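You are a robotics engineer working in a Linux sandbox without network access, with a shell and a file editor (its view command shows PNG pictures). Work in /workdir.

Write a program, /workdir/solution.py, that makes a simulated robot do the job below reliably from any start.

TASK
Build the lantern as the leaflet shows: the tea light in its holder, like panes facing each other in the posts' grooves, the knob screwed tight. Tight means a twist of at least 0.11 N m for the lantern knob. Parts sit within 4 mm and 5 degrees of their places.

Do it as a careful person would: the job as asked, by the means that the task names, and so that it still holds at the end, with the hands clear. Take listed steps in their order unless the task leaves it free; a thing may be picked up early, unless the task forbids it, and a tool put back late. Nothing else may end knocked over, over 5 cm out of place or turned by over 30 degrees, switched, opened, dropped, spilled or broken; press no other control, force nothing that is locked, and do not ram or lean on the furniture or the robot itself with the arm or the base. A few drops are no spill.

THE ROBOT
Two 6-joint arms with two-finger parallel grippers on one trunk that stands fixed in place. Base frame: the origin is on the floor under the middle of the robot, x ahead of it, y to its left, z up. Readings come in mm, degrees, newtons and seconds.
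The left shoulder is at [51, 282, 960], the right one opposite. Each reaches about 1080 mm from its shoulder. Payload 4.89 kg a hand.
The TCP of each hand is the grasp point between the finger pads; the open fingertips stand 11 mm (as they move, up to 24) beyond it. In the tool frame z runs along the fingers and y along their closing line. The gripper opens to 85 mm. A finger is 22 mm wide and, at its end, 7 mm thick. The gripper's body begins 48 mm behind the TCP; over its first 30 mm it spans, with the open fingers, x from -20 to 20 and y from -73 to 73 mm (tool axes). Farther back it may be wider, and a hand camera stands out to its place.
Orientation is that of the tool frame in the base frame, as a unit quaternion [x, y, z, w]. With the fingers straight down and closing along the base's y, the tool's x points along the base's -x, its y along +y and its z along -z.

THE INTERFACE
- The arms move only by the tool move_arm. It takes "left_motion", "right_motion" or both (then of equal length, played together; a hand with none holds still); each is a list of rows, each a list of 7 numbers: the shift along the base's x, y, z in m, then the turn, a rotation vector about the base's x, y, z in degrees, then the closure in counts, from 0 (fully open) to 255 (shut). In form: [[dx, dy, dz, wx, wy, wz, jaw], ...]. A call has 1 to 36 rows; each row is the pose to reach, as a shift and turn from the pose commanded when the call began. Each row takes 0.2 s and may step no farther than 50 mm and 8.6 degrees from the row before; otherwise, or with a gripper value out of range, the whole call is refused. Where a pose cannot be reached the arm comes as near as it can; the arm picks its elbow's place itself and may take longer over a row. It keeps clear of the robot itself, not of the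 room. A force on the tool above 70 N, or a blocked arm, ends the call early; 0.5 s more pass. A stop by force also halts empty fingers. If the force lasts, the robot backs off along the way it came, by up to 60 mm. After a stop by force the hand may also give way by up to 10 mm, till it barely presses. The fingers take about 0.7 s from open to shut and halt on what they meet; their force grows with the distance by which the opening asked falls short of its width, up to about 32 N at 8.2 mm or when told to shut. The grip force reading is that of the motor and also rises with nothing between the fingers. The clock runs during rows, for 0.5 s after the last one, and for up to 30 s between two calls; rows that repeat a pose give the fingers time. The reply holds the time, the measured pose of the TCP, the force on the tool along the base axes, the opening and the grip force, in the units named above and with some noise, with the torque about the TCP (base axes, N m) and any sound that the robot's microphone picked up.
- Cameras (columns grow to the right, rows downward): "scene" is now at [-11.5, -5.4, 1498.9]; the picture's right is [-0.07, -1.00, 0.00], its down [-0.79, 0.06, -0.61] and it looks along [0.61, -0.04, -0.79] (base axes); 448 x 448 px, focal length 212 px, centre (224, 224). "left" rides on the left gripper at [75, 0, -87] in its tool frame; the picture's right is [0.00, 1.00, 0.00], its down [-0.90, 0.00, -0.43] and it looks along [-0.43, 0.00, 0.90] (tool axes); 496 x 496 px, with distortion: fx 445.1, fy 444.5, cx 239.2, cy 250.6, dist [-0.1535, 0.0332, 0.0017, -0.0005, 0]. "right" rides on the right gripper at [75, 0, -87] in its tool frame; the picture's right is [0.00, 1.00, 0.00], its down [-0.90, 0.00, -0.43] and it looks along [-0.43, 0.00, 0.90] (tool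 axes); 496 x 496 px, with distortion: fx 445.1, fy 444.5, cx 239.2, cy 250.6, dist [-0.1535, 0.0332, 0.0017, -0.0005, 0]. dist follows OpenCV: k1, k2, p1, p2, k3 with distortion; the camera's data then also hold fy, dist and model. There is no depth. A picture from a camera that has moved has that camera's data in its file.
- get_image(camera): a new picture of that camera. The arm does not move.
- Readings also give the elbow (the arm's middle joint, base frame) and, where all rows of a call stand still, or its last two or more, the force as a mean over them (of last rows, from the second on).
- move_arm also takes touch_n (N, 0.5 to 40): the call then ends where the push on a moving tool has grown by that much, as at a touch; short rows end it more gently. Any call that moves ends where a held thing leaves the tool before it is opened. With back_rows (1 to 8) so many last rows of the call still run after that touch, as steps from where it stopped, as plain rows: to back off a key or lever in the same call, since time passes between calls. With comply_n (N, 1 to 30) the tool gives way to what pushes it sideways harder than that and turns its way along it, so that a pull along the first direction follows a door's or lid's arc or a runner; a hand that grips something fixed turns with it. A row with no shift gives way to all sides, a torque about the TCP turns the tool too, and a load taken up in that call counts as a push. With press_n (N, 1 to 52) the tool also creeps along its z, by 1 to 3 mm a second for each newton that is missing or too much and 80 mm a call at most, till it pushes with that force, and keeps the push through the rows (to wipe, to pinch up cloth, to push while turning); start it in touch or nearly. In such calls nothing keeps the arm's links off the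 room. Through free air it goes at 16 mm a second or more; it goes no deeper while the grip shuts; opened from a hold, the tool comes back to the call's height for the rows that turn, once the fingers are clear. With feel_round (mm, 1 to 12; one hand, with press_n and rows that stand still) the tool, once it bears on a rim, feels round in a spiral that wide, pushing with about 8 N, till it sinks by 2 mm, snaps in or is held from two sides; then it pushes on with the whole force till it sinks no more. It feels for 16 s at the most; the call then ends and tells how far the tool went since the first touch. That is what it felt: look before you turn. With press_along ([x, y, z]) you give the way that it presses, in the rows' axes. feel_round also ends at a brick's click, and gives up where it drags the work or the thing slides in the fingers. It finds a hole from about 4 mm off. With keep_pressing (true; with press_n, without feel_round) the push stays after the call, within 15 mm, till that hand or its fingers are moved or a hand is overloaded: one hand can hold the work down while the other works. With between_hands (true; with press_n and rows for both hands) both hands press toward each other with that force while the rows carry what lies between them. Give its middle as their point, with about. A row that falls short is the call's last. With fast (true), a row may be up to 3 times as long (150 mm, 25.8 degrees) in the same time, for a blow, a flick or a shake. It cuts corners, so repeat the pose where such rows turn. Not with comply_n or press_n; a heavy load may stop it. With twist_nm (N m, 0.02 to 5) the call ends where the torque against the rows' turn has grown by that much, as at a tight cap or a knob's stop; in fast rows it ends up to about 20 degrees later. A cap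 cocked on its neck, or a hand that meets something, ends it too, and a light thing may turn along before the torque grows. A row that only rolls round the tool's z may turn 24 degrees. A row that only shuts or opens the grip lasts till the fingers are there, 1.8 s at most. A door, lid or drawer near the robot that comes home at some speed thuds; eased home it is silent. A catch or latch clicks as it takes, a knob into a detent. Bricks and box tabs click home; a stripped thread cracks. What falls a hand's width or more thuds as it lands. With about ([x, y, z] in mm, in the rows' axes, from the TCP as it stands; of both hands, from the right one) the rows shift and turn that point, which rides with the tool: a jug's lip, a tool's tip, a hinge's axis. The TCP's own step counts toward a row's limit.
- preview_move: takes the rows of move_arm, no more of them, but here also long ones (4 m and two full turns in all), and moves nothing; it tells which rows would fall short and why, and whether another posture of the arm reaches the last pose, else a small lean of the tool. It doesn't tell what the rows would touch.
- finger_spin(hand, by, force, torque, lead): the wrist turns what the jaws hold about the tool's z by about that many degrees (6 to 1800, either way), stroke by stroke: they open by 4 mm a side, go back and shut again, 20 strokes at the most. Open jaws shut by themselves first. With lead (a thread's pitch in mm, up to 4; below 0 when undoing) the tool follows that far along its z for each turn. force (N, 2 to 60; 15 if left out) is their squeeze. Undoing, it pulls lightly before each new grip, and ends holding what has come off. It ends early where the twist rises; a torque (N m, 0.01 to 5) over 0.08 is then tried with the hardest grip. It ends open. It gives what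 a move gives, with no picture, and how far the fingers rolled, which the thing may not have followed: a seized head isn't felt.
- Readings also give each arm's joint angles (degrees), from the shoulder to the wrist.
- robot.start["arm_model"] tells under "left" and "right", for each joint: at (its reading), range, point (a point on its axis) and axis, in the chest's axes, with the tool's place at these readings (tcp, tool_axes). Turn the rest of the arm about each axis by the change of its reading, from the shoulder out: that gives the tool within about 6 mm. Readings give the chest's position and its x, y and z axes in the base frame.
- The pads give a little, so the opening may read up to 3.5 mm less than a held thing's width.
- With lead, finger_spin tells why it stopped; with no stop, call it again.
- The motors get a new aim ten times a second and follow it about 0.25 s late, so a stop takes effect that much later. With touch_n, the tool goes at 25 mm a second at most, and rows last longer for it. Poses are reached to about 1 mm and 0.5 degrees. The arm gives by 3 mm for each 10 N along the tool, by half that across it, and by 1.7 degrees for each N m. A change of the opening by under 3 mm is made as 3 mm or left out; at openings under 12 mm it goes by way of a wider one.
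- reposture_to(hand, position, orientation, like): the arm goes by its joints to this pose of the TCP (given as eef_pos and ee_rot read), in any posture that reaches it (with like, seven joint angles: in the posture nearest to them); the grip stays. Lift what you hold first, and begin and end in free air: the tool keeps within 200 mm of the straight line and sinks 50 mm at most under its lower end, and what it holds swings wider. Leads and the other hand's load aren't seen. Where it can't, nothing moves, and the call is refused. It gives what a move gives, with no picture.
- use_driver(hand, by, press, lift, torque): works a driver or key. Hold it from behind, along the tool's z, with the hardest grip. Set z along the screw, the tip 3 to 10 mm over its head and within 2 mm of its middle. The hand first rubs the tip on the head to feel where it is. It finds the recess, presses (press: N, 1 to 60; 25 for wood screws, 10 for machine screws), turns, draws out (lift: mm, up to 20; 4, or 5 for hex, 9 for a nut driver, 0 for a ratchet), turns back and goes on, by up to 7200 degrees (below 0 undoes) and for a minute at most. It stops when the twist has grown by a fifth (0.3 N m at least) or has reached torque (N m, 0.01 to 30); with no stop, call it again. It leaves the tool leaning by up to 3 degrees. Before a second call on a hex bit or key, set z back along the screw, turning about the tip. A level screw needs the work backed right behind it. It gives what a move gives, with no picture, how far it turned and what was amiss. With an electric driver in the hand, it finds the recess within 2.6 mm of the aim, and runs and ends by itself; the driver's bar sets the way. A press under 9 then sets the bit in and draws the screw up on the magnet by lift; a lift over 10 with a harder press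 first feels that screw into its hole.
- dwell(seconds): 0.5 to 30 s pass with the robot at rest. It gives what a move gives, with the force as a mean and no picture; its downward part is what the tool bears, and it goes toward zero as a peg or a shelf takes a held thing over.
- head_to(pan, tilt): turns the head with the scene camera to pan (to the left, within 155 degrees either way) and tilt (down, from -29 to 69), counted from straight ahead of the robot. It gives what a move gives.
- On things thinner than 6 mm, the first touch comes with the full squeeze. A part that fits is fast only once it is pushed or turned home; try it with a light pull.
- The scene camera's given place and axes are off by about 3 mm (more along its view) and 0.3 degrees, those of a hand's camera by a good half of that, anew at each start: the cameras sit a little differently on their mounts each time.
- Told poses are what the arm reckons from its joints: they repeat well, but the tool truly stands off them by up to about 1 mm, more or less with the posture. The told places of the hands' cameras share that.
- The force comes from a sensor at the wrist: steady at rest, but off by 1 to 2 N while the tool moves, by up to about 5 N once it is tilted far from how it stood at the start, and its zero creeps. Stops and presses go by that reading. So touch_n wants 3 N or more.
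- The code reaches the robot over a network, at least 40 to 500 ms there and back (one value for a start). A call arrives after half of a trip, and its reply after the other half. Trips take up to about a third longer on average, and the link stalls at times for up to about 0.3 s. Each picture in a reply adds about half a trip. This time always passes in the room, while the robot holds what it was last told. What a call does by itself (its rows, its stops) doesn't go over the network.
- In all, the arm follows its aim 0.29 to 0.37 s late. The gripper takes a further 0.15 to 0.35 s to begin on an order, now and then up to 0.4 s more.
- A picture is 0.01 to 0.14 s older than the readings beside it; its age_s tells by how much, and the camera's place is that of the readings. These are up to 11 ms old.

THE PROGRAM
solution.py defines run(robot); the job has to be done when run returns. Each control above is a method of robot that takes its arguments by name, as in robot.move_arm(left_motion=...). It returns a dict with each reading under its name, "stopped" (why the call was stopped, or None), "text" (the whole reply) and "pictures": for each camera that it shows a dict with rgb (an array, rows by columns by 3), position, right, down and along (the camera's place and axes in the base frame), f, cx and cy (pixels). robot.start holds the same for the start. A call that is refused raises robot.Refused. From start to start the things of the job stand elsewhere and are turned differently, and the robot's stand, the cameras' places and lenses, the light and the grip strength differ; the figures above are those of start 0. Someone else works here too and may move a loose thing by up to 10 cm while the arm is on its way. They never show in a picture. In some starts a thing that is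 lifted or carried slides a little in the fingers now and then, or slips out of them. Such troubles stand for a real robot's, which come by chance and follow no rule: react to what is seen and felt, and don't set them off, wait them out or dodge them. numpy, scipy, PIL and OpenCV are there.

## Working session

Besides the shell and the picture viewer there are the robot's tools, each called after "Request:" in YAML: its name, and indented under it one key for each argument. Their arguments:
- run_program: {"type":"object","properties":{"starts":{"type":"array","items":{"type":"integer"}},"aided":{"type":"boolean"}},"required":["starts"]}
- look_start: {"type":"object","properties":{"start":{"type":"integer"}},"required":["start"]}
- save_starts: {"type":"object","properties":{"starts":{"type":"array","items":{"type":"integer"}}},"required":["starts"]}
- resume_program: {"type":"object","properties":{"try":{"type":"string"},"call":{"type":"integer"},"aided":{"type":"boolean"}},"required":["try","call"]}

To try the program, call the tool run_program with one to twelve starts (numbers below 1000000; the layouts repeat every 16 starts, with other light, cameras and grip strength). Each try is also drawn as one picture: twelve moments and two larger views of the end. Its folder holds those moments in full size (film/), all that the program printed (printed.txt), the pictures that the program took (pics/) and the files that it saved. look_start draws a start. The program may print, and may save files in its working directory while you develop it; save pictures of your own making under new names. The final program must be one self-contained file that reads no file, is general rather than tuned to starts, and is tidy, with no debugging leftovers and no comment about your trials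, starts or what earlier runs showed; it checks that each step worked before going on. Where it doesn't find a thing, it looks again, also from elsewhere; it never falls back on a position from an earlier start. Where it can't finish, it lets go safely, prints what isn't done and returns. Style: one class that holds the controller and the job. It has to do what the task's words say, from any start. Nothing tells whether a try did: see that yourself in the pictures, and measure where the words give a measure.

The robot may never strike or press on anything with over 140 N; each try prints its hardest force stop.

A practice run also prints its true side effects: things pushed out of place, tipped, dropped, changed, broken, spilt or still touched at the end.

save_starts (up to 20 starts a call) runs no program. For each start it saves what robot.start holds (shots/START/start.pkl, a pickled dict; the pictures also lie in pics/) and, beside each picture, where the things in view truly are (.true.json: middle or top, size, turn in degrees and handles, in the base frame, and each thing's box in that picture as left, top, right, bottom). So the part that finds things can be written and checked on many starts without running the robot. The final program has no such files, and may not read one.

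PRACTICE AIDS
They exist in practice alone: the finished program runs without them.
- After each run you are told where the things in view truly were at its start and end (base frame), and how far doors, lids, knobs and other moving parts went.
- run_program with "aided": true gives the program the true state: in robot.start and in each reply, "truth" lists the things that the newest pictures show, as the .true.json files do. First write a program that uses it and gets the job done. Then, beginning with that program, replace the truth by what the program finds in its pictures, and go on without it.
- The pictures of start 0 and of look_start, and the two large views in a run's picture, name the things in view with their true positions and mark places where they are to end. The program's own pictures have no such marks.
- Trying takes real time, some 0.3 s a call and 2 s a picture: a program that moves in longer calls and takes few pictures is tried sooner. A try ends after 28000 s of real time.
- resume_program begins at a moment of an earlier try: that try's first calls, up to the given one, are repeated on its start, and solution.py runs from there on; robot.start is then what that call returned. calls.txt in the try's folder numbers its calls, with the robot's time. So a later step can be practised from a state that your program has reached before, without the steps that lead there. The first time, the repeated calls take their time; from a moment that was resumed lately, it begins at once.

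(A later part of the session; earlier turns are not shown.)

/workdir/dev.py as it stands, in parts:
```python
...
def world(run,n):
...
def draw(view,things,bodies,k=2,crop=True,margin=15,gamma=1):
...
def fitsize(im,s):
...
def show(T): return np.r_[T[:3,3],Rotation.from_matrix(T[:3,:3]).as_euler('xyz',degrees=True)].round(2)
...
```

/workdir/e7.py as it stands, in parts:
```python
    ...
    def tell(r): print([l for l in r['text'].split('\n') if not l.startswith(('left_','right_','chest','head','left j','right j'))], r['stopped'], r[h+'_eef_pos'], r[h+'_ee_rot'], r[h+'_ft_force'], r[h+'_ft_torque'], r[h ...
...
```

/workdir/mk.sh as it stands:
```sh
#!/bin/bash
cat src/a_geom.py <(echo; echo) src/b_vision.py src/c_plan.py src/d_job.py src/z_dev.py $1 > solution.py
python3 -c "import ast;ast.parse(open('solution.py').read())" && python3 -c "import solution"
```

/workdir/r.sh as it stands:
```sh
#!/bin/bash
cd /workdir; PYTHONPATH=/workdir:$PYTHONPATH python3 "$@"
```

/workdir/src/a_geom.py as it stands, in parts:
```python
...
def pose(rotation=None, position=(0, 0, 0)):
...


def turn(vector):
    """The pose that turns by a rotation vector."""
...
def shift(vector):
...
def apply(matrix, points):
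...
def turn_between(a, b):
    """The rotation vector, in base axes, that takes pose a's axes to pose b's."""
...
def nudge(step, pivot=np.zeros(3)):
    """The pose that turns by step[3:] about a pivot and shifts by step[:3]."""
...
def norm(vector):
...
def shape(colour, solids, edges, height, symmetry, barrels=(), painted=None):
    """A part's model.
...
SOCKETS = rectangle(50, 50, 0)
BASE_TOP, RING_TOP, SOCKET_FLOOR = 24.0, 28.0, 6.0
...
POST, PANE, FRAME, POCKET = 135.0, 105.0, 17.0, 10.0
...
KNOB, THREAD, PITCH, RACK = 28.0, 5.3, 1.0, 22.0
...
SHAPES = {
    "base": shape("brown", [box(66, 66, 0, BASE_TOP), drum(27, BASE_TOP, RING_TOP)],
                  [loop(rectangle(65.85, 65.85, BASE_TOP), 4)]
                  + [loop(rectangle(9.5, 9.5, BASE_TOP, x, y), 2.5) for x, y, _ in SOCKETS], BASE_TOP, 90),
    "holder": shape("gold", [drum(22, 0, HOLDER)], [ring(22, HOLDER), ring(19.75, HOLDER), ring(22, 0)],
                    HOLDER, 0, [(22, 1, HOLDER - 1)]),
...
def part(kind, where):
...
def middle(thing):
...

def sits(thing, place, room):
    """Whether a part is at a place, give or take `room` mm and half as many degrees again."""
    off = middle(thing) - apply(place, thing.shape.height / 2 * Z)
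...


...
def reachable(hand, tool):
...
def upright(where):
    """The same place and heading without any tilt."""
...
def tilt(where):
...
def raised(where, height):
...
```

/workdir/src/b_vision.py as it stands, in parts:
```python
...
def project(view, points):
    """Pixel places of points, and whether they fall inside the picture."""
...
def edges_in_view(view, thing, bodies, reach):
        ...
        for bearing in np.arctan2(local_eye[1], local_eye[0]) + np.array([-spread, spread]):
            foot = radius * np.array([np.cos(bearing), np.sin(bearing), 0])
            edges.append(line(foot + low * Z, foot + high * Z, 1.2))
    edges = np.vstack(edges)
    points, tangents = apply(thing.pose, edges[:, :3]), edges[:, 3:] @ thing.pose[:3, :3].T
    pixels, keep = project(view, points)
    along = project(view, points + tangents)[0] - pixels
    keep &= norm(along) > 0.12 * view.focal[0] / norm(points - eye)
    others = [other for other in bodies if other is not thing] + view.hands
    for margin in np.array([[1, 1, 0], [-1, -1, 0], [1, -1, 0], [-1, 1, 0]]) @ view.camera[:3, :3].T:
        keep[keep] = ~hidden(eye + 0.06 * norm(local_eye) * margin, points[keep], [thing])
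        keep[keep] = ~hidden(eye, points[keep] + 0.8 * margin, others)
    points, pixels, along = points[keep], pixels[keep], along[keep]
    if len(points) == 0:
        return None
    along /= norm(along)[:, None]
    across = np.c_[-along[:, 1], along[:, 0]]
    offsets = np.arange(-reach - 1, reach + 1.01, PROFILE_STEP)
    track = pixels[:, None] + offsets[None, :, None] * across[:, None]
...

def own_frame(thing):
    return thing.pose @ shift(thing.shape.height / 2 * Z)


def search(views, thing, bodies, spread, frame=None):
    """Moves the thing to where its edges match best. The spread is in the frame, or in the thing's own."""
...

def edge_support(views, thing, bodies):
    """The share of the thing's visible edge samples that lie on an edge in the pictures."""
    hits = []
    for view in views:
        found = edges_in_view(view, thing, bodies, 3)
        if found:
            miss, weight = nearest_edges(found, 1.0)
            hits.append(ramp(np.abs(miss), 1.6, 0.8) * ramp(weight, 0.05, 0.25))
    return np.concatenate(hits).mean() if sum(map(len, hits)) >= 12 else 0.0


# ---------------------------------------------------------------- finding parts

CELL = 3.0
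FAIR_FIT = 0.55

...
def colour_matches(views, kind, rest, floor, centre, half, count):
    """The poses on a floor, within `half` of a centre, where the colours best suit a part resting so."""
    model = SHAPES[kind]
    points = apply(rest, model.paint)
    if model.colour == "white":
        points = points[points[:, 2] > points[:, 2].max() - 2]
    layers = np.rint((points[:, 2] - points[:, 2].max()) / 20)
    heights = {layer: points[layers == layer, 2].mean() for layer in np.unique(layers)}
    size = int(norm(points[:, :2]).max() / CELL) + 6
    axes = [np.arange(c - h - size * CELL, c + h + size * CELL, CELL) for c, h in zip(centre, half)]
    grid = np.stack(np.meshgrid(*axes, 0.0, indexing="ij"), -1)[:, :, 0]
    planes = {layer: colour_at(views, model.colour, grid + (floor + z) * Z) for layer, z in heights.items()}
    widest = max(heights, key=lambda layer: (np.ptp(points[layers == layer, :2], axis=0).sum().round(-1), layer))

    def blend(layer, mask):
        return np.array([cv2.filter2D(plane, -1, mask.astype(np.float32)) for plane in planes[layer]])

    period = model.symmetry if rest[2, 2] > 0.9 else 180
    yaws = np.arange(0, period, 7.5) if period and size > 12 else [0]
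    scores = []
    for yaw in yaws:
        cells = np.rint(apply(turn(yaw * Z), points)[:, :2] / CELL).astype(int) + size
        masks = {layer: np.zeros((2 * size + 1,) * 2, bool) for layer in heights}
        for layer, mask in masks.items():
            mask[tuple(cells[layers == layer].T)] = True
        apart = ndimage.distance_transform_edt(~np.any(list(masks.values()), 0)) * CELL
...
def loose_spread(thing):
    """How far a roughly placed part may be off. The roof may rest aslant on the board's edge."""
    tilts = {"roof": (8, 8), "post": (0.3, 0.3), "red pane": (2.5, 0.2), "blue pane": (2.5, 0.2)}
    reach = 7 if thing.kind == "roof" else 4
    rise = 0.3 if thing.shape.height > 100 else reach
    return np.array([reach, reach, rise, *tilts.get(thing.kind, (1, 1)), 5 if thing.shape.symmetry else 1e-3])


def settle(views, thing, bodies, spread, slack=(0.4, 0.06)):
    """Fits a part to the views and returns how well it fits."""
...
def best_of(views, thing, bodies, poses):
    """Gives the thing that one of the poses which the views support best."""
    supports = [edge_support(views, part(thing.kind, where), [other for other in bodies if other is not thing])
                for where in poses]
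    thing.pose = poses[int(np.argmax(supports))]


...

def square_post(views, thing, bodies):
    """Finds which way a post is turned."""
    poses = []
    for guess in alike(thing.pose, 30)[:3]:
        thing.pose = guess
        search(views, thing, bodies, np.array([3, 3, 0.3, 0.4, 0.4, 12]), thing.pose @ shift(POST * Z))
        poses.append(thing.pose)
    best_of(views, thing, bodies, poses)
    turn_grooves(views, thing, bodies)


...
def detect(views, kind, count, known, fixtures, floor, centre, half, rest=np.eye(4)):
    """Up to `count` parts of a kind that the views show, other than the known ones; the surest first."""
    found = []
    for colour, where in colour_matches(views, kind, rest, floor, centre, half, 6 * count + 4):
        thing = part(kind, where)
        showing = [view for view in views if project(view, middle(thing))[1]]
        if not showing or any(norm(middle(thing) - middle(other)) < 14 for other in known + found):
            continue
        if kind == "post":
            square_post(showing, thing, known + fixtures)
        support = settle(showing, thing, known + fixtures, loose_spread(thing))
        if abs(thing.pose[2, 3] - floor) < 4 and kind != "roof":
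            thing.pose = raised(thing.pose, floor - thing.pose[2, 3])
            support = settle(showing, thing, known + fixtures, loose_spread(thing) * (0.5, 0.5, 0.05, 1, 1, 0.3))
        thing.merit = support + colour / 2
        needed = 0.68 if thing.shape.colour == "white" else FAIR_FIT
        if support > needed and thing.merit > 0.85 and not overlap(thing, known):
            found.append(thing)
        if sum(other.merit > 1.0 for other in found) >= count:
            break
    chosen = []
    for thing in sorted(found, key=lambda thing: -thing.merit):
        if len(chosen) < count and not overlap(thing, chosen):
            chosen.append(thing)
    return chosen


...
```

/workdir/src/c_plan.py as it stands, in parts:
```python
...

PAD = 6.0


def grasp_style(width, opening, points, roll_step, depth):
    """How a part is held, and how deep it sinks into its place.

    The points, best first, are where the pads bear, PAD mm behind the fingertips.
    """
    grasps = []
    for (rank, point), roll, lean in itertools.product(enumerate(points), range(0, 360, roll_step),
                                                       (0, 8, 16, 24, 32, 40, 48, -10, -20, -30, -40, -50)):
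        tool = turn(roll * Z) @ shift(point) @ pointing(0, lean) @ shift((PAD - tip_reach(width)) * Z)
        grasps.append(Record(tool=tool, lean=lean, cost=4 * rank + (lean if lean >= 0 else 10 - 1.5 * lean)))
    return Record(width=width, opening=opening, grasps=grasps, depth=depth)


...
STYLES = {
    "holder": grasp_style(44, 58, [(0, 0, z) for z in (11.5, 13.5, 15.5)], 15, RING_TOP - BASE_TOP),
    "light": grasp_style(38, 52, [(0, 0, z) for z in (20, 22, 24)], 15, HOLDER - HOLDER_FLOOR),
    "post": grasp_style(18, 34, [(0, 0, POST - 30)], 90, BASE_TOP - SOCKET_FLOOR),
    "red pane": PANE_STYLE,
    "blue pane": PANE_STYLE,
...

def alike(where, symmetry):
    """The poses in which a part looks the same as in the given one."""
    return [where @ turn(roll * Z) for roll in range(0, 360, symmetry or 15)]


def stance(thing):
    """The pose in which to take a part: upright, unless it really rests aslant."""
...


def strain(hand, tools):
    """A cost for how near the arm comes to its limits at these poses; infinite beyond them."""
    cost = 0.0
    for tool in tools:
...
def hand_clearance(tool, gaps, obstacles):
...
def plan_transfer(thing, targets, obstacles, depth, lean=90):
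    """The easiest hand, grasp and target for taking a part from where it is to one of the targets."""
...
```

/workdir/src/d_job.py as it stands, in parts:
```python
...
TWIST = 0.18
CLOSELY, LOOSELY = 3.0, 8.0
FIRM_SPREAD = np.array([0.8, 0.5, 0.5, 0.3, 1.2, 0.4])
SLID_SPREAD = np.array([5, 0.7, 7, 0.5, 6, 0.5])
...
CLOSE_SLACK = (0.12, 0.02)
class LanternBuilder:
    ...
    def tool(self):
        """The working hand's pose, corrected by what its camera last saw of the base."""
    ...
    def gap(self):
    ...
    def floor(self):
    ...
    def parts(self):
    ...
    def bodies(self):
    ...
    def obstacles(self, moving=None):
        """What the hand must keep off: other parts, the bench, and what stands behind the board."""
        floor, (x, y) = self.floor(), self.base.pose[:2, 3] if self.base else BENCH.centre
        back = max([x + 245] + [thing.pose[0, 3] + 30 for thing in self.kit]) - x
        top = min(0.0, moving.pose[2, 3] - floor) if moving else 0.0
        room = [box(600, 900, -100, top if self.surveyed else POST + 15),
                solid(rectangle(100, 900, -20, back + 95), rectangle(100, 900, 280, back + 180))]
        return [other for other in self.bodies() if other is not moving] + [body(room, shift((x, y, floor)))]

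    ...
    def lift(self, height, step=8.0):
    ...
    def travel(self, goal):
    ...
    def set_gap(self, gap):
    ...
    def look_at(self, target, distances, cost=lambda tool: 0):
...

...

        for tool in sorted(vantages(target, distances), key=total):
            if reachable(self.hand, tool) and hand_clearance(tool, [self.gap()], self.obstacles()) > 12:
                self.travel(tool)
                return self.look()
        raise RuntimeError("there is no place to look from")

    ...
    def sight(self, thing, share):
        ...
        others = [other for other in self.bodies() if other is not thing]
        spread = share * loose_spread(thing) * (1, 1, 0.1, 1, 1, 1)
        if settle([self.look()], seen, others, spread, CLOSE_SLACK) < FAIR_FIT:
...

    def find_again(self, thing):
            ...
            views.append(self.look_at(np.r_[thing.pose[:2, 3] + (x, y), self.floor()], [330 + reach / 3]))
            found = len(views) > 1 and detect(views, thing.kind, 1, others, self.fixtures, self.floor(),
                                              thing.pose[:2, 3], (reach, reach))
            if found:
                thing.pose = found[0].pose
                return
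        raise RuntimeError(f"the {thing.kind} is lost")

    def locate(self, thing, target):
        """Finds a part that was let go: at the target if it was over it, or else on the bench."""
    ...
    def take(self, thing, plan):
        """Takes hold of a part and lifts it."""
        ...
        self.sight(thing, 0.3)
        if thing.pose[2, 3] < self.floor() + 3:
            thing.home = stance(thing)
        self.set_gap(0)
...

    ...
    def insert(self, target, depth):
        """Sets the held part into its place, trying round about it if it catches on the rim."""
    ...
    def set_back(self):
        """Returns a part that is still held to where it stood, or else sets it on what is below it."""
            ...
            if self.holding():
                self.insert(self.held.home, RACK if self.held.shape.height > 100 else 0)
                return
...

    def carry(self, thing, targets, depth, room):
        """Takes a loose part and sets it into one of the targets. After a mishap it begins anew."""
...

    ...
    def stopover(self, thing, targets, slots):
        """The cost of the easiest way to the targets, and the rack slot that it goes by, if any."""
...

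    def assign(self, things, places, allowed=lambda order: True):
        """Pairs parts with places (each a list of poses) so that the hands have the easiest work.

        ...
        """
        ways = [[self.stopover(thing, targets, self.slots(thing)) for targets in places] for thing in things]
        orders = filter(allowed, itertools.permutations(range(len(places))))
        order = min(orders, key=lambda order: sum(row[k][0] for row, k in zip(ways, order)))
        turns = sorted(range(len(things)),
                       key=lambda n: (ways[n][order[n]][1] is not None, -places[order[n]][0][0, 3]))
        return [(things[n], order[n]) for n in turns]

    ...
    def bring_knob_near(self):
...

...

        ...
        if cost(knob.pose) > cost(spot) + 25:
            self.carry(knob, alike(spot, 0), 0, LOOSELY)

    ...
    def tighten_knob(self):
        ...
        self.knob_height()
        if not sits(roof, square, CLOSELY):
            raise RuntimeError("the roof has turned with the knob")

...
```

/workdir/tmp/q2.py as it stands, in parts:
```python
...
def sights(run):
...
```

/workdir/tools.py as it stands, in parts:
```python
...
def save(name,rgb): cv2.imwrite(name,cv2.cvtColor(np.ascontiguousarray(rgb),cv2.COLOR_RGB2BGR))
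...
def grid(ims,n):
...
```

```bash
cd /workdir; tail -12 runs/015_start64/log.txt | cut -c1-200; for r in 65 71 73 75; do echo == $r; grep -h -B3 -A3 "MISHAP" runs/015_start$r/log.txt | grep -v mark| cut -c1-170; done; grep -n "" runs/015_start64/calls.txt | sed -n '110,122p' | cut -c1-260
```

```text
[204] c107 v41 placed light 0.95 [ 0.9   0.25  0.4   0.35 -1.67 -0.03]
[204] c107 v41 == mark set_light real 415
[204] c107 v41 == mark take107 real 422
[204] c107 v41 plan post right 6 [ 655.21  164.89  892.14 -179.97   -0.08  -90.75] [ 779.8  -150.39  774.94    0.04    0.04   90.  ]
[219] c111 v42 sight post 0.92 [  -0.49   -0.36   -0.01   -0.03    0.03 -359.23]
[220] c113 v43 sight post 0.95 [ 0.13  0.38 -0.01 -0.03 -0.01  0.47]
[225] c116 v44 sight post 0.81 [  0.02  -0.01   0.     0.    -0.05 358.4 ]
[228] c118 v44 gap 18.1 39.3 [654.2, 165.2, 926.9]
   !! 119 stopped in row 13 (right hand): the held thing left the tool; the commanded pose is now the measured one ['heard: thud']
[232] c119 v44 MISHAP RuntimeError: a part slipped out of the fingers 0.0 [734.3, -34.8, 1052.6]
[232] c119 v44 == mark mishap119 real 479
[273] c133 v49 == mark end real 555
== 65
[650] c319 v120 sight red pane 0.83 [-0.09  0.35 -0.01 -0.08  0.01  0.03]
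[655] c322 v121 sight red pane 0.53 [0. 0. 0. 0. 0. 0.]
[655] c322 v121 gap 26.0 0.0 [932.6, 14.0, 862.9]
[655] c322 v121 MISHAP RuntimeError: the red pane is not where it was 26.0 [932.6, 14.0, 862.9]
[665] c327 v123 FOUND red pane [924.38  -1.05 769.25   1.76  -0.01  90.32] moved [-7.74 -0.32 -0.08]
[665] c327 v123 placed red pane 0.84 [ -0.16 -60.07   0.01   1.76  -0.01   0.62]
--
[786] c395 v148 sight frame 0.94 [-0.04 -0.25 -0.01 -0.01 -0.05 -0.01]
[790] c397 v148 gap 28.0 41.1 [756.3, -403.8, 830.3]
   !! 398 stopped in row 4 (right hand): the held thing left the tool; the commanded pose is now the measured one []
[792] c398 v148 MISHAP RuntimeError: a part slipped out of the fingers 0.0 [756.3, -404.0, 957.7]
[799] c404 v150 FOUND frame [ 754.96 -455.73  769.32   -0.66    0.33   -0.73] moved [  -0.99   -0.26 -161.44]
[799] c404 v150 placed frame 0.89 [ -73.29 -255.99 -130.92   -0.67    0.3    -0.48]
== 71
[746] c431 v163 sight knob 0.97 [ 0.08  0.1  -0.13  0.4  -0.05  0.  ]
[747] c433 v164 sight knob 0.32 [0. 0. 0. 0. 0. 0.]
[747] c433 v164 gap 43.6 0.1 [654.1, 53.0, 826.7]
[747] c433 v164 MISHAP RuntimeError: the knob is not where it was 43.6 [654.1, 53.0, 826.7]
[754] c438 v166 FOUND knob [672.84 106.77 768.97   0.34   0.05  -0.  ] moved [16.58 52.76  0.58]
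[754] c438 v166 placed knob 0.98 [-109.75  104.93 -203.47    0.34    0.05    0.76]
== 73
[198] c79 v31 sight light 0.97 [-0.03 -0.13 -0.22 -0.11 -0.1   0.  ]
[201] c81 v32 sight light 0.06 [0. 0. 0. 0. 0. 0.]
[201] c81 v32 gap 52.3 0.0 [694.7, -184.5, 838.2]
[201] c81 v32 MISHAP RuntimeError: the light is not where it was 52.3 [694.7, -184.5, 838.2]
[209] c86 v34 FOUND light [ 772.44 -147.92  768.88   -0.16   -0.03   -0.  ] moved [77.73 36.97  0.27]
[209] c86 v34 placed light 0.96 [ 92.6  -98.42 -26.86  -0.11  -0.06  -0.03]
== 75
[647] c384 v143 sight roof 0.87 [-0.06  0.24  0.21 -0.07 -0.02  0.03]
[651] c386 v143 gap 36.0 34.8 [896.8, -399.9, 868.6]
   !! 387 stopped in row 4 (right hand): the held thing left the tool; the commanded pose is now the measured one []
[653] c387 v143 MISHAP RuntimeError: a part slipped out of the fingers 0.0 [896.6, -400.1, 1002.5]
[660] c393 v145 FOUND roof [ 924.63 -398.03  765.02    3.16    6.4    27.16] moved [  27.69    1.07 -172.79]
[660] c393 v145 placed roof 0.7 [ 193.68 -297.87 -144.33    3.16    6.4    27.15]
110:110 218.9 s move_arm
111:111 218.9 s get_image
112:112 220.2 s move_arm
113:113 220.2 s get_image
114:114 221.3 s move_arm
115:115 225.0 s move_arm
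116:116 225.0 s get_image
117:117 226.7 s move_arm
118:118 228.4 s move_arm
119:119 231.5 s move_arm
120:120 233.0 s move_arm
121:121 234.5 s move_arm
122:122 237.5 s move_arm
```

View /workdir/runs/015_start64/film.png

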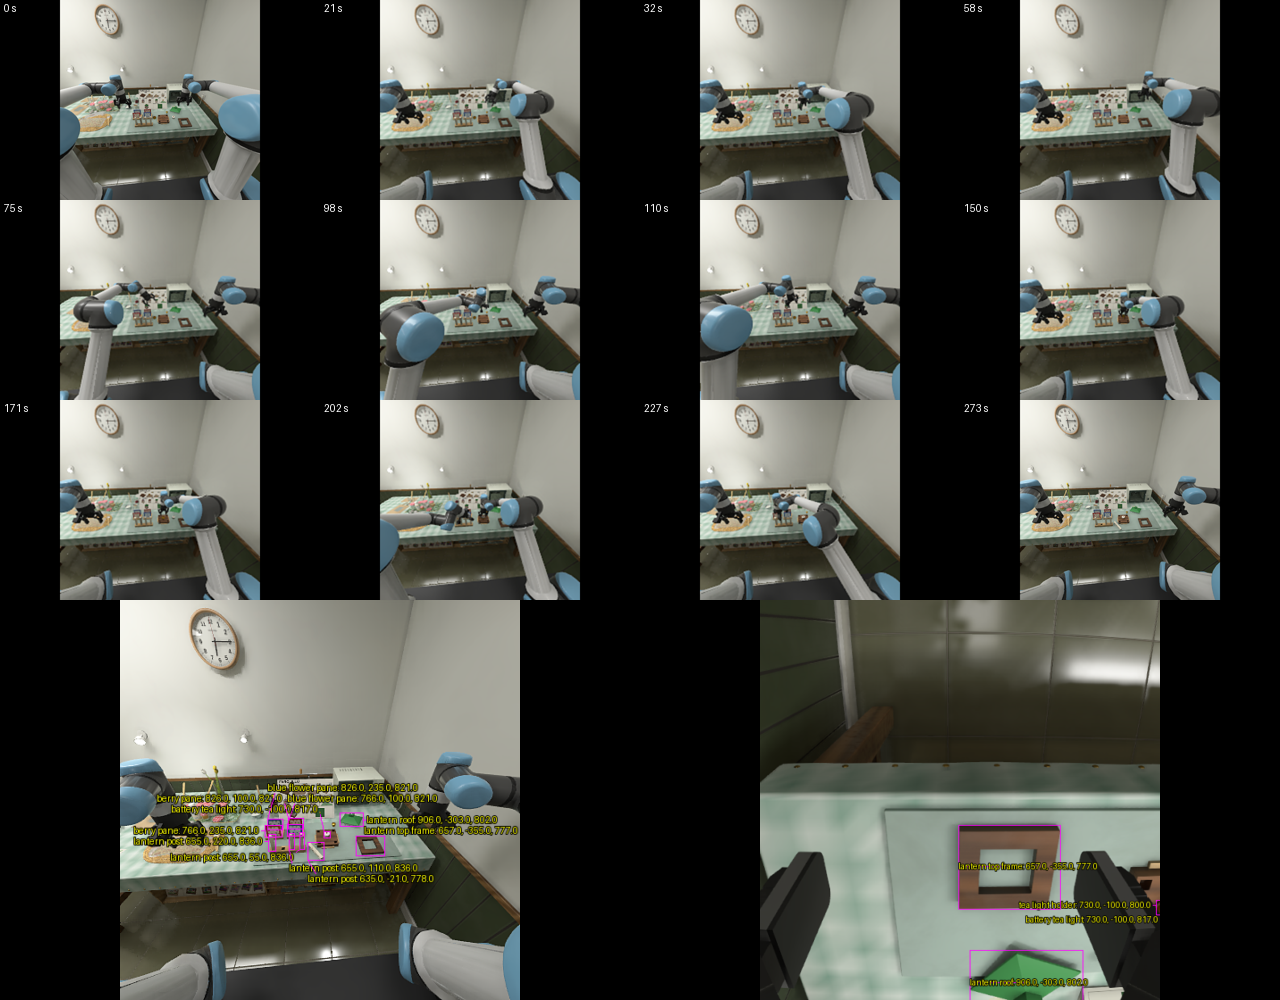

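```bash
cd /workdir && cat > tmp/slides.py <<'E'
import re,sys,glob
for run in sys.argv[1:]:
  for d in sorted(glob.glob(f'/workdir/runs/{run}*')):
    out=[];kind=None;k=0;n=0
    try: L=open(d+'/log.txt').read().split('\n')
    except: continue
    for l in L:
        m=re.search(r' plan (\w+)',l)
        if m: kind=m[1];k=0;n+=1
        m=re.search(r' grip (\S+) \[([^\]]*)\]',l)
        if m:
            k+=1; v=list(map(float,m[2].split()))
            if max(map(abs,v[:3]))>2.8 or max(map(abs,v[3:]))>2.5: out.append(f'{n}{kind}#{k}:{v[0]:.0f},{v[2]:.0f},r{v[4]:.0f}')
        if 'left the tool' in l: out.append(f'{n}{kind}:SLIP'+re.search(r'row \d+',l)[0])
        if 'not where it was' in l: out.append(f'{n}{kind}:moved')
    print(d[-11:],' '.join(out))
E
python3 tmp/slides.py 013 014 015; cat > tmp/q1.py <<'E'
from dev import *
ims=[]
for n in (45,46,47,48,49):
    b=world('015_start64',n); ims.append(b.view.image.astype(np.uint8)[::-1,::-1])
b=world('015_start64',48); px=project(b.view,np.array([[635,-21,778.]]))[0][0].astype(int)
ims.append(fitsize(b.view.image.astype(np.uint8)[max(0,px[1]-90):px[1]+90,max(0,px[0]-90):px[0]+90][::-1,::-1].copy(),496))
save('tmp/a.png',grid(ims,3))
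E
./r.sh tmp/q1.py
```

```text
014_start49 11red:moved 12red:moved 13red:moved 14red:moved
014_start50 9red#1:2,6,r-0
014_start52 2light#3:1,0,r-3 9red#1:-1,6,r-0
014_start54 2light:moved
014_start55 1holder:moved 8blue#1:1,4,r-0
014_start56 3knob:SLIProw 5 5post#1:1,10,r-0 10red#1:3,2,r-1
015_start64 2light#3:1,1,r-3 3post:SLIProw 13
015_start65 10red:moved 13frame:SLIProw 4
015_start66 10blue#1:1,4,r-0
015_start67 2light#3:1,0,r-3
015_start68 
015_start69 9blue#1:-1,6,r0
015_start70 
015_start71 14knob:moved
015_start72 
015_start73 2light:moved
015_start74 
015_start75 3post#1:1,8,r1 4post#1:0,10,r1 12roof:SLIProw 4 13roof#1:1,4,r-1
```

View /workdir/tmp/a.png

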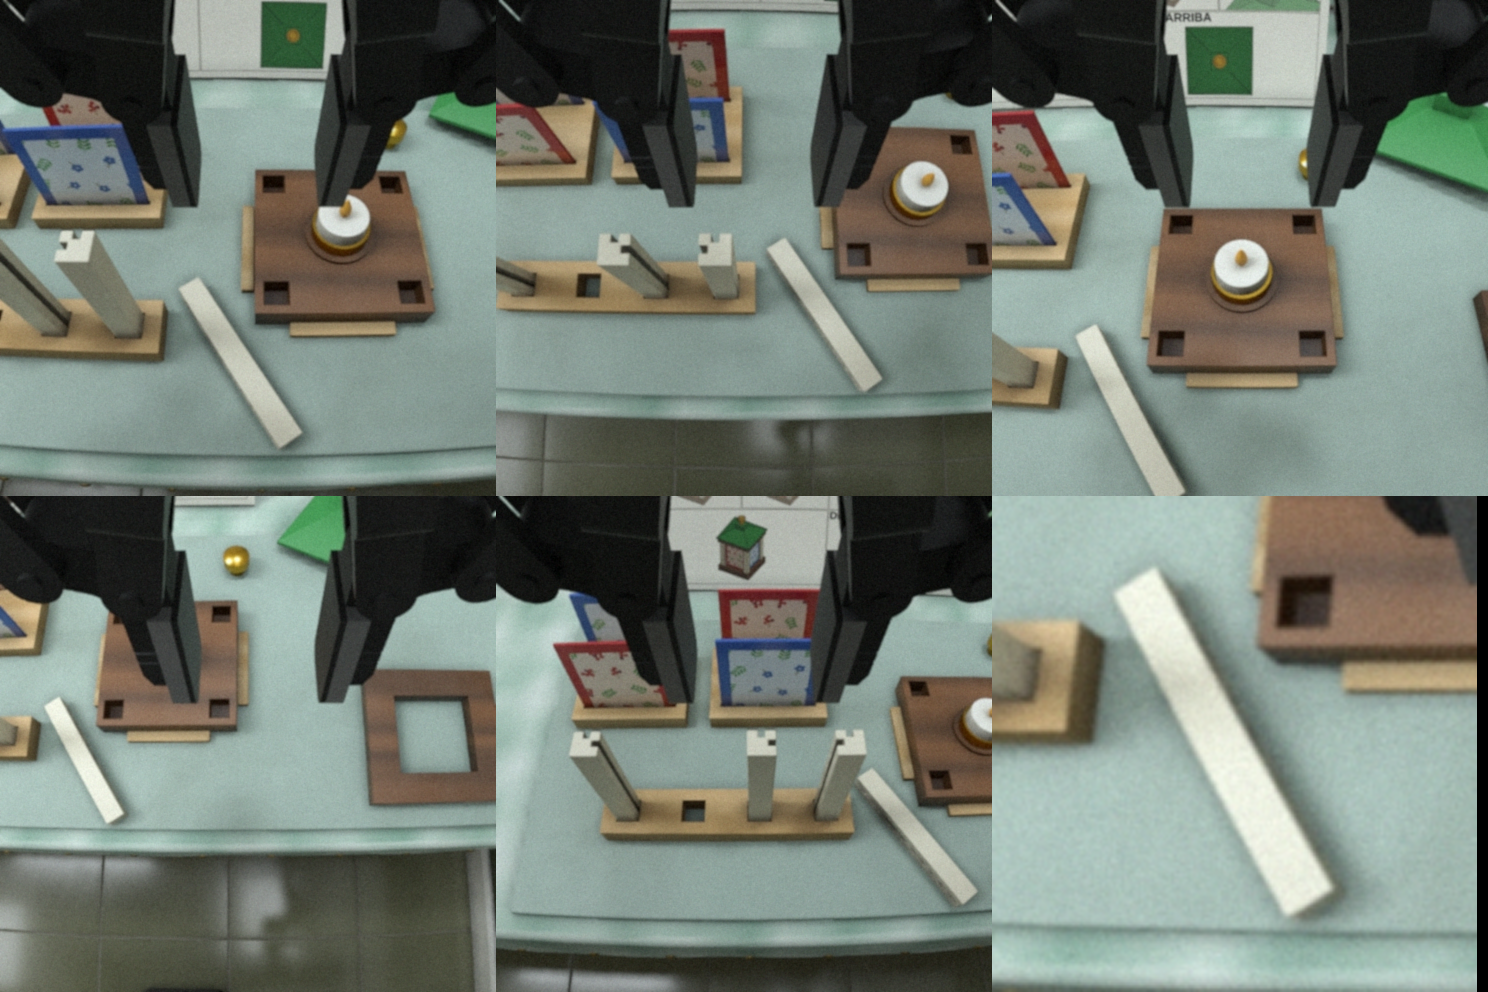

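```bash
cd /workdir && ./r.sh tmp/q2.py pane 015_start65 015_start72 | cut -c1-150; grep -h "sight" runs/015_*/log.txt | awk '{k=$5; s=($6=="pane")?$7:$6; if (s<0.75) print FILENAME, k, s, $3}' | tr '\n' ';'; cat > tmp/q1.py <<'E'
from dev import *
ims=[]
for n in (119,120,121):
    b=world('015_start65',n); t=[k for k in b.kit if k.kind=='red pane' and not k.placed][0]
    ims.append(fitsize(draw(b.view,[t],b.bodies(),k=3,crop=True,margin=30),600))
save('tmp/a.png',grid(ims,3))
E
./r.sh tmp/q1.py
```

```text
65 blue 925.8 0.9 mid 926.6 134.6| 0.99 925.4 1.2 135.2| 0.97 925.0 1.4 134.6| 0.99 925.1 1.5 135.3| mid [926.5 135.2]
65 blue 868.4 -0.5 mid 868.0 -0.7| 0.91 864.4 1.6 -1.2| 0.90 864.2 1.6 -1.2| 0.92 864.3 1.6 -0.6| mid [865.7  -0.1]
65 red  861.5 3.5 mid 864.7 134.7| 1.00 861.6 3.3 134.7| 0.98 865.2 1.5 133.6| 0.98 865.0 1.6 133.3| mid [866.5 133.5]
65 red  930.6 -2.1 mid 928.7 -0.7| 1.00 932.2 -2.5 -1.1| 0.83 932.1 -2.5 -0.7| 0.53 929.3 -0.7 -0.1| mid [928.6  -0.1]
65 red  924.4 1.8 mid 926.0 -1.0| 1.00 924.2 2.0 -0.5| 1.00 924.6 1.7 -0.7| 1.00 924.7 1.6 -3.2| mid [926.2  -3.3]
65 red  864.7 3.3 mid 867.7 -0.6| 0.94 864.1 3.4 -0.6| 0.97 864.0 3.4 -0.6| 1.00 864.2 3.3 -1.2| mid [867.3  -0.7]
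72 blue 861.3 3.6 mid 864.6 50.1| 0.92 865.5 1.3 51.4| 0.90 865.5 1.3 51.5| 0.93 865.3 1.4 51.9| mid [866.5  51.5]
72 red  861.5 3.8 mid 864.9 184.8| 0.68 859.1 3.2 184.8| 0.94 864.8 1.7 184.7| 0.99 865.1 1.6 181.6| mid [866.6 181.7]
72 red  928.8 -1.0 mid 927.8 49.7| 1.00 924.5 1.7 49.8| 0.97 924.8 1.7 50.3| 0.99 925.2 1.6 48.7| mid [926.7  48.8]
72 blue 926.9 0.3 mid 927.2 184.9| 1.00 925.2 1.7 185.6| 0.95 925.5 1.7 185.5| 1.00 925.2 1.7 185.7| mid [926.8 185.5]
- light 0.71 v33;- red 0.53 v121;- knob 0.69 v156;- knob 0.32 v164;- red 0.68 v108;- light 0.06 v32;- post 0.73 v59;- knob 0.69 v158;- knob 0.65 v159;
```

View /workdir/tmp/a.png

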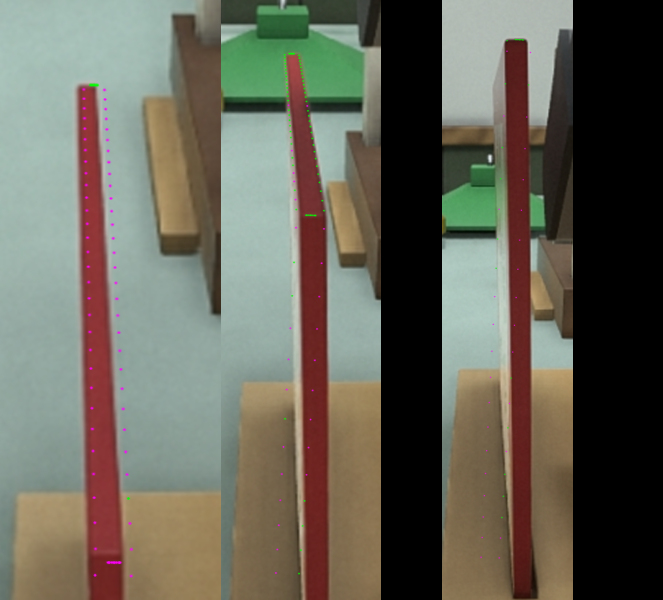

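```bash
cd /workdir && python3 - <<'E'
s=open('src/b_vision.py').read()
s=s.replace('''def own_frame(thing):
    return thing.pose @ shift(thing.shape.height / 2 * Z)
''','''def own_frame(thing):
    """Level axes on top of a part, which is where it is best seen."""
    top = middle(thing) + abs(thing.pose[2, 2]) * thing.shape.height / 2 * Z
    return pose(upright(thing.pose)[:3, :3], top)
''')
open('src/b_vision.py','w').write(s)
E
cat > tmp/q4.py <<'E'
from dev import *
from q2 import sights
import sys
mode=sys.argv[1]
res=[]
for run in sys.argv[2:]:
    for kind,ns in sights(run):
        if 'pane' not in kind or len(ns)<3: continue
        ws=[world(run,n) for n in ns]; b=ws[0]
        t=min([k for k in b.kit if k.kind==kind and not k.placed],key=lambda k:norm(k.pose[:2,3]-b.tool()[:2,3])); i=[k is t for k in b.kit].index(True)
        P0=t.pose; out=[]
        for tl in (-2.5,4):
            top=apply(P0,PANE*Z); P=shift(top)@turn((tl-np.degrees(P0[0,2]))*Y)@shift(-top)@P0; sups=[]
            for b,share in zip(ws,(1,.5,.3)):
                t=b.kit[i]; t.pose=P
                f=(share,share,.1*share,share,share,share) if mode=='a' else (share,share,.1*share,1,1,share)
                sups.append(settle([b.view],t,b.bodies(),loose_spread(t)*f,CLOSE_SLACK)); P=t.pose
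                if share==.5: t2=np.degrees(P[0,2])
            out.append((min(sups),t2,np.degrees(P[0,2])))
        res+=out
res=np.array(res); print(mode,len(res),'minsup',np.sort(res[:,0])[:8],'tilt2',np.sort(res[:,1])[[0,1,2,3,4,5,-5,-4,-3,-2,-1]],'tilt3',np.sort(res[:,2])[[0,1,2,3,-5,-4,-3,-2,-1]])
E
R="014_start49 014_start56 015_start65 015_start66 015_start67 015_start68 015_start70 015_start72 015_start74"
./r.sh tmp/q4.py a $R & ./r.sh tmp/q4.py b $R; wait
```

```text
b 76 minsup [0.65 0.68 0.68 0.72 0.77 0.77 0.83 0.83] tilt2 [1.26 1.29 1.32 1.33 1.37 1.37 1.87 2.08 2.13 3.46 3.49] tilt3 [1.31 1.31 1.34 1.34 1.86 1.91 1.92 3.33 3.35]
a 76 minsup [0.52 0.53 0.58 0.61 0.68 0.72 0.77 0.77] tilt2 [-3.31 -2.54 -1.02  1.24  1.28  1.29  2.11  2.12  2.7   3.47  3.49] tilt3 [-2.9  -1.41 -0.7   1.31  1.86  1.89  1.9   3.33  3.35]
```

```bash
cd /workdir && cp -r src tmp/src_v2 && python3 - <<'E'
def edit(path, *pairs):
    s=open(path).read()
    for old,new in pairs:
        assert s.count(old)==1,(path,old,s.count(old))
        s=s.replace(old,new)
    open(path,'w').write(s)
edit('src/a_geom.py',
('''def sits(thing, place, room):
    """Whether a part is at a place, give or take `room` mm and half as many degrees again."""
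    off = middle(thing) - apply(place, thing.shape.height / 2 * Z)
    return norm(off) < room and norm(turn_between(place, thing.pose)) < 1.5 * room
''','''def sits(thing, place):
    """Whether a part is at a place, well within what the job allows."""
    off = middle(thing) - apply(place, thing.shape.height / 2 * Z)
    return norm(off) < 3 and norm(turn_between(place, thing.pose)) < 4.5


def fallen(thing):
    return tilt(thing.pose) > 25


def resting_poses(kind):
    """The ways in which a part may come to rest on a floor: standing, lying, or with an end on a rack."""
    model = SHAPES[kind]
    slopes = {"post": (0, 12, -12), "knob": (0,)}.get(kind, ())
    lying = [turn((90 + slope) * Y) @ shift(-model.height / 2 * Z) for slope in slopes]
    return [np.eye(4)] + [raised(where, -apply(where, model.skin)[:, 2].min()) for where in lying]


def end_for_end(post):
    """The pose of a post with its ends exchanged, in which it looks the same."""
    return post.pose @ shift(POST * Z) @ turn(180 * (X + Y) / np.sqrt(2))
'''))
edit('src/b_vision.py',
('''def edge_support(views, thing, bodies):
    """The share of the thing's visible edge samples that lie on an edge in the pictures."""
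    hits = []
''','''def edge_hits(views, thing, bodies):
    """For each of the thing's visible edge samples, how well it lies on an edge in the pictures."""
    hits = [np.zeros(0)]
'''),
('''    return np.concatenate(hits).mean() if sum(map(len, hits)) >= 12 else 0.0
''','''    return np.concatenate(hits)


def edge_support(views, thing, bodies):
    hits = edge_hits(views, thing, bodies)
    return hits.mean() if len(hits) >= 12 else 0.0
'''),
('''    points = apply(rest, model.paint)
    if model.colour == "white":
        points = points[points[:, 2] > points[:, 2].max() - 2]
''','''    points = apply(rest, model.paint)
    if model.colour == "white" and tilt(rest) == 0:
        points = points[points[:, 2] > points[:, 2].max() - 2]
'''),
("period = model.symmetry if rest[2, 2] > 0.9 else 180","period = 180 if tilt(rest) else model.symmetry"),
('''    tilts = {"roof": (8, 8),''','''    if fallen(thing):
        return np.full(6, 5.0)
    tilts = {"roof": (8, 8),'''),
('''    supports = [edge_support(views, part(thing.kind, where), [other for other in bodies if other is not thing])
                for where in poses]
    thing.pose = poses[int(np.argmax(supports))]
''','''    others = [other for other in bodies if other is not thing]
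    thing.pose = max(poses, key=lambda where: np.sum(edge_hits(views, part(thing.kind, where), others) - 0.6))
'''),
('''def square_post(views, thing, bodies):
    """Finds which way a post is turned."""
    poses = []
    for guess in alike(thing.pose, 30)[:3]:
        thing.pose = guess
        search(views, thing, bodies, np.array([3, 3, 0.3, 0.4, 0.4, 12]), thing.pose @ shift(POST * Z))
        poses.append(thing.pose)
''','''def find_heading(views, thing, bodies):
    """Finds which way a post or a fallen part is turned, which the colours don't tell."""
    if fallen(thing):
        headings, spread = [0] if thing.kind == "post" else range(0, 360, 30), [4, 4, 6, 8, 8, 12]
    else:
        headings, spread = (0, 30, 60), [3, 3, 0.3, 0.4, 0.4, 12]
    poses = []
    for guess in [nudge(np.r_[0, 0, 0, heading * Z], middle(thing)) @ thing.pose for heading in headings]:
        thing.pose = guess
        search(views, thing, bodies, np.array(spread))
        poses.append(thing.pose)
'''),
('''        if kind == "post":
            square_post(showing, thing, known + fixtures)
''','''        if kind == "post" or fallen(thing):
            find_heading(showing, thing, known + fixtures)
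'''),
('''< 4 and kind != "roof":''','''< 4 and kind != "roof" and not fallen(thing):'''),
)
edit('src/c_plan.py',
("(0, 8, 16, 24, 32, 40, 48, -10, -20, -30, -40, -50))","LEANS)"),
('''    for (rank, point), roll, lean in itertools.product(enumerate(points), range(0, 360, roll_step),
                                                       LEANS):''','''    for (rank, point), roll, lean in itertools.product(enumerate(points), range(0, 360, roll_step), LEANS):'''),
("PAD = 6.0\n","PAD = 6.0\nLEANS = (0, 8, 16, 24, 32, 40, 48, 60, -10, -20, -30, -40, -50, -60)\n"),
("[(0, 0, POST - 30)], 90","[(x, 0, POST - z) for z in (30, 45, 60) for x in (0, -4, 4)], 90"),
('''    return upright(thing.pose) if tilt(thing.pose) < (2 if thing.kind == "roof" else 6) else thing.pose
''','''    if tilt(thing.pose) < (2 if thing.kind == "roof" else 6):
        return upright(thing.pose)
    if thing.shape.symmetry:
        return thing.pose
    return thing.pose @ turn(np.degrees(np.arctan2(thing.pose[2, 1], thing.pose[2, 0])) * Z)
'''),
)
s=open('src/d_job.py').read()
a=s.index('    def carry(self'); b=s.index('    def assign(self')
s=s[:a]+'''    def carry(self, thing, plan):
        """Takes a part to the plan's target, lets go, and finds out where it then is."""
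        try:
            self.take(thing, plan)
            self.insert(plan.target, plan.depth)
        except RuntimeError as trouble:
            print(f"Starting on the {thing.kind} again: {trouble}.")
            self.set_back()
        self.held = None
        self.set_gap(STYLES[thing.kind].opening)
        self.lift(50, step=15.0)
        self.locate(thing, plan.target)

    # ------------------------------------------------------------ choosing the ways

    def slots(self, thing):
        """The places where such a part can stand: where it or its like stood."""
        return [other.home for other in self.kit if other.shape.height == thing.shape.height]

    def easiest_way(self, thing, targets, slots):
        """The cost of the easiest way to the targets and its first leg: straight there, or to one of the slots."""
        obstacles, depth = self.obstacles(thing), STYLES[thing.kind].depth
        direct = plan_transfer(thing, targets, obstacles, depth)
        ways = [Record(cost=direct.cost if direct else 1000, plan=direct, direct=True)]
        for slot in slots if ways[0].cost > 60 else []:
            clear = [other for other in obstacles if norm(other.pose[:3, 3] - slot[:3, 3]) > 5]
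            stops = alike(slot, 90 if thing.kind == "post" else thing.shape.symmetry)
            first = plan_transfer(thing, stops, clear, rack_depth(thing))
            second = first and plan_transfer(part(thing.kind, first.target), targets, clear, depth)
            if second:
                ways.append(Record(cost=20 + first.cost + second.cost, plan=first, direct=False))
        return min(ways, key=lambda way: way.cost)

    def bring(self, thing, targets):
        """Brings a part to one of the targets. After a mishap it begins anew from where the part is."""
        for _ in range(7):
            free = [slot for slot in self.slots(thing)
                    if all(norm(other.pose[:3, 3] - slot[:3, 3]) > 10 for other in self.kit)]
            way = self.easiest_way(thing, targets, free)
            if way.plan:
                self.carry(thing, way.plan)
            elif thing.kind == "post" and fallen(thing):
                thing.pose = end_for_end(thing)
            else:
                raise RuntimeError(f"the {thing.kind} is out of reach")
            if any(sits(thing, target) for target in targets):
                return
        raise RuntimeError(f"the {thing.kind} could not be set in")

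    def fit(self, thing, targets):
        self.bring(thing, targets)
        thing.placed = True

'''+s[b:]
open('src/d_job.py','w').write(s)
edit('src/d_job.py',
("CLOSELY, LOOSELY = 3.0, 8.0\n",""),
("sits(roof, square, CLOSELY)","sits(roof, square)"),
("self.carry(knob, alike(spot, 0), 0, LOOSELY)","self.bring(knob, alike(spot, 0))"),
("self.stopover(thing, targets, self.slots(thing))","self.easiest_way(thing, targets, self.slots(thing))"),
("sum(row[k][0] for row","sum(row[k].cost for row"),
("(ways[n][order[n]][1] is not None, -places","(not ways[n][order[n]].direct, -places"),
("RACK if self.held.shape.height > 100 else 0)","rack_depth(self.held))"),
("top = min(0.0, moving.pose[2, 3] - floor) if moving else 0.0","top = min(0.0, apply(moving.pose, moving.shape.skin)[:, 2].min() - floor) if moving else 0.0"),
("spread = share * loose_spread(thing) * (1, 1, 0.1, 1, 1, 1)","spread = loose_spread(thing) * (share, share, 0.1 * share, 1, 1, share)"),
("        if thing.pose[2, 3] < self.floor() + 3:\n","        if thing.pose[2, 3] < self.floor() + 3 and not fallen(thing):\n"),
('''            if reachable(self.hand, tool) and hand_clearance(tool, [self.gap()], self.obstacles()) > 12:
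                self.travel(tool)
''','''            if reachable(self.hand, tool) and hand_clearance(tool, [85], self.obstacles()) > 12:
                self.travel(tool)
                self.set_gap(85)
'''),
('''            found = len(views) > 1 and detect(views, thing.kind, 1, others, self.fixtures, self.floor(),
                                              thing.pose[:2, 3], (reach, reach))
            if found:
                thing.pose = found[0].pose
                return
''','''            found = [match for rest in resting_poses(thing.kind) if len(views) > 1
                     for match in detect(views, thing.kind, 1, others, self.fixtures, self.floor(),
                                         thing.pose[:2, 3], (reach, reach), rest)]
            if found:
                thing.pose = max(found, key=lambda match: match.merit).pose
                if thing.kind == "post" and fallen(thing):
                    thing.pose = min(thing.pose, end_for_end(thing), key=lambda where: norm((where - thing.home)[:3, 3]))
                return
'''),
)
edit('src/c_plan.py',('''def alike(where''','''def rack_depth(thing):
    """How deep a loose part stands: posts and panes are in racks, the rest on the bench."""
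    return RACK if thing.shape.height > 100 else 0.0


def alike(where'''))
E
cat > tmp/q5.py <<'E'
from dev import *
ws=[world('015_start64',n) for n in (45,46,47,48,49)]
b=ws[0]; t=[k for k in b.kit if k.kind=='post' and k.pose[2,3]>800][0]; others=[o for o in b.parts() if o is not t]
for n in (2,3,5):
  for rest in resting_poses('post'):
    t0=time.time(); f=detect([w.view for w in ws[:n]],'post',1,others,b.fixtures,b.floor(),t.pose[:2,3],(150,150),rest)
    print(n,round(time.time()-t0,1),[(round(x.merit,2),middle(x),x.pose[:3,2],x.pose[2,:2]) for x in f])
    if f and tilt(rest)==90: best=f[0]
t.pose=best.pose
for k in range(2):
    places=[[b.base.pose @ shift(s + SOCKET_FLOOR * Z) @ turn(90 * k * Z)] for k, s in enumerate(SOCKETS)]
    for p in places:
        t0=time.time(); w=b.easiest_way(t,p,[t.home]); print(t.pose[:3,3],round(time.time()-t0,1),round(w.cost),w.direct,w.plan and (w.plan.hand,show(w.plan.grasp),show(t.pose@w.plan.grasp)))
    t.pose=end_for_end(t)
save('tmp/a.png',grid([fitsize(draw(w.view,[t],b.bodies(),k=3),400) for w in ws],5))
E
./r.sh tmp/q5.py
```

```text
2 2.6 []
2 0.5 [(np.float64(1.36), array([635.53, -22.15, 778.12]), array([0.84, 0.54, 0.  ]), array([-0.99, -0.14]))]
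2 0.6 [(np.float64(1.34), array([635.64, -22.33, 778.11]), array([0.84, 0.54, 0.  ]), array([-0.98, -0.18]))]
2 0.6 [(np.float64(1.24), array([635.37, -21.86, 777.94]), array([0.84, 0.54, 0.01]), array([-0.99, -0.11]))]
3 4.4 []
3 0.7 [(np.float64(1.14), array([635.08, -21.52, 778.14]), array([0.84, 0.54, 0.  ]), array([-1.  , -0.05]))]
3 0.7 [(np.float64(1.27), array([635.48, -22.03, 777.96]), array([0.84, 0.55, 0.  ]), array([-0.99, -0.11]))]
3 0.7 [(np.float64(1.24), array([635.44, -22.02, 777.82]), array([0.84, 0.55, 0.01]), array([-0.99, -0.11]))]
5 6.6 []
5 0.9 [(np.float64(1.15), array([635.14, -21.51, 778.01]), array([0.84, 0.54, 0.  ]), array([-1.  , -0.04]))]
5 1.0 [(np.float64(1.14), array([635.12, -21.49, 778.03]), array([0.84, 0.54, 0.  ]), array([-1.  , -0.04]))]
5 1.0 [(np.float64(1.12), array([635.13, -21.5 , 778.01]), array([0.84, 0.54, 0.  ]), array([-1.  , -0.04]))]Traceback (most recent call last):
  File "/workdir/tmp/q5.py", line 9, in <module>
    t.pose=best.pose
           ^^^^
NameError: name 'best' is not defined. Did you mean: 'rest'?
```

```bash
cd /workdir && cat > ed.py <<'E'
def edit(path, *pairs):
    path='/workdir/src/'+path
    s=open(path).read()
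    for old,new in pairs:
        assert s.count(old)==1,(path,old,s.count(old))
        s=s.replace(old,new)
    open(path,'w').write(s)
E
python3 - <<'E'
from ed import edit
edit('c_plan.py',('''    """The pose in which to take a part: upright, unless it really rests aslant."""
    if tilt(thing.pose) < (2 if thing.kind == "roof" else 6):
        return upright(thing.pose)
    if thing.shape.symmetry:
        return thing.pose
    return thing.pose @ turn(np.degrees(np.arctan2(thing.pose[2, 1], thing.pose[2, 0])) * Z)
''','''    """The pose in which to take a part: upright, or squarely on its side, unless it really rests aslant."""
    if fallen(thing):
        roll = np.degrees(np.arctan2(thing.pose[2, 1], thing.pose[2, 0]))
        return thing.pose @ turn(((roll + 45) % 90 - 45) * Z)
    return upright(thing.pose) if tilt(thing.pose) < (2 if thing.kind == "roof" else 6) else thing.pose
'''))
E
sed -i 's/tilt(rest)==90/abs(tilt(rest)-90)<1/; s/for n in (2,3,5)/for n in (2,)/' tmp/q5.py; ./r.sh tmp/q5.py
```

```text
2 2.4 []
2 0.5 [(np.float64(1.36), array([635.53, -22.15, 778.12]), array([0.84, 0.54, 0.  ]), array([-0.99, -0.14]))]
2 0.6 [(np.float64(1.34), array([635.64, -22.33, 778.11]), array([0.84, 0.54, 0.  ]), array([-0.98, -0.18]))]
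2 0.6 [(np.float64(1.24), array([635.37, -21.86, 777.94]), array([0.84, 0.54, 0.01]), array([-0.99, -0.11]))]
[578.89 -58.86 777.94] 2.4 1000 True None
[578.89 -58.86 777.94] 2.4 1000 True None
[578.89 -58.86 777.94] 2.5 1000 True None
[578.89 -58.86 777.94] 2.5 1000 True None
[692.17  14.57 778.29] 2.7 75 True ('right', array([  -0.  ,  -17.53,  117.18, -180.  ,   48.  ,  -90.  ]), array([592.49, -47.16, 795.34, 169.3 , -41.65,  40.09]))
[692.17  14.57 778.29] 3.5 79 False ('left', array([  -0.  ,  -11.4 ,  121.63, -180.  ,   24.  ,  -90.  ]), array([589.23, -50.28, 789.26, 160.89, -64.93,  50.35]))
[692.17  14.57 778.29] 0.9 49 True ('left', array([  -0.  ,  -11.4 ,  121.63, -180.  ,   24.  ,  -90.  ]), array([589.23, -50.28, 789.26, 160.89, -64.93,  50.35]))
[692.17  14.57 778.29] 0.8 48 True ('left', array([  -0.  ,  -11.4 ,  121.63, -180.  ,   24.  ,  -90.  ]), array([589.23, -50.28, 789.26, 160.89, -64.93,  50.35]))
```

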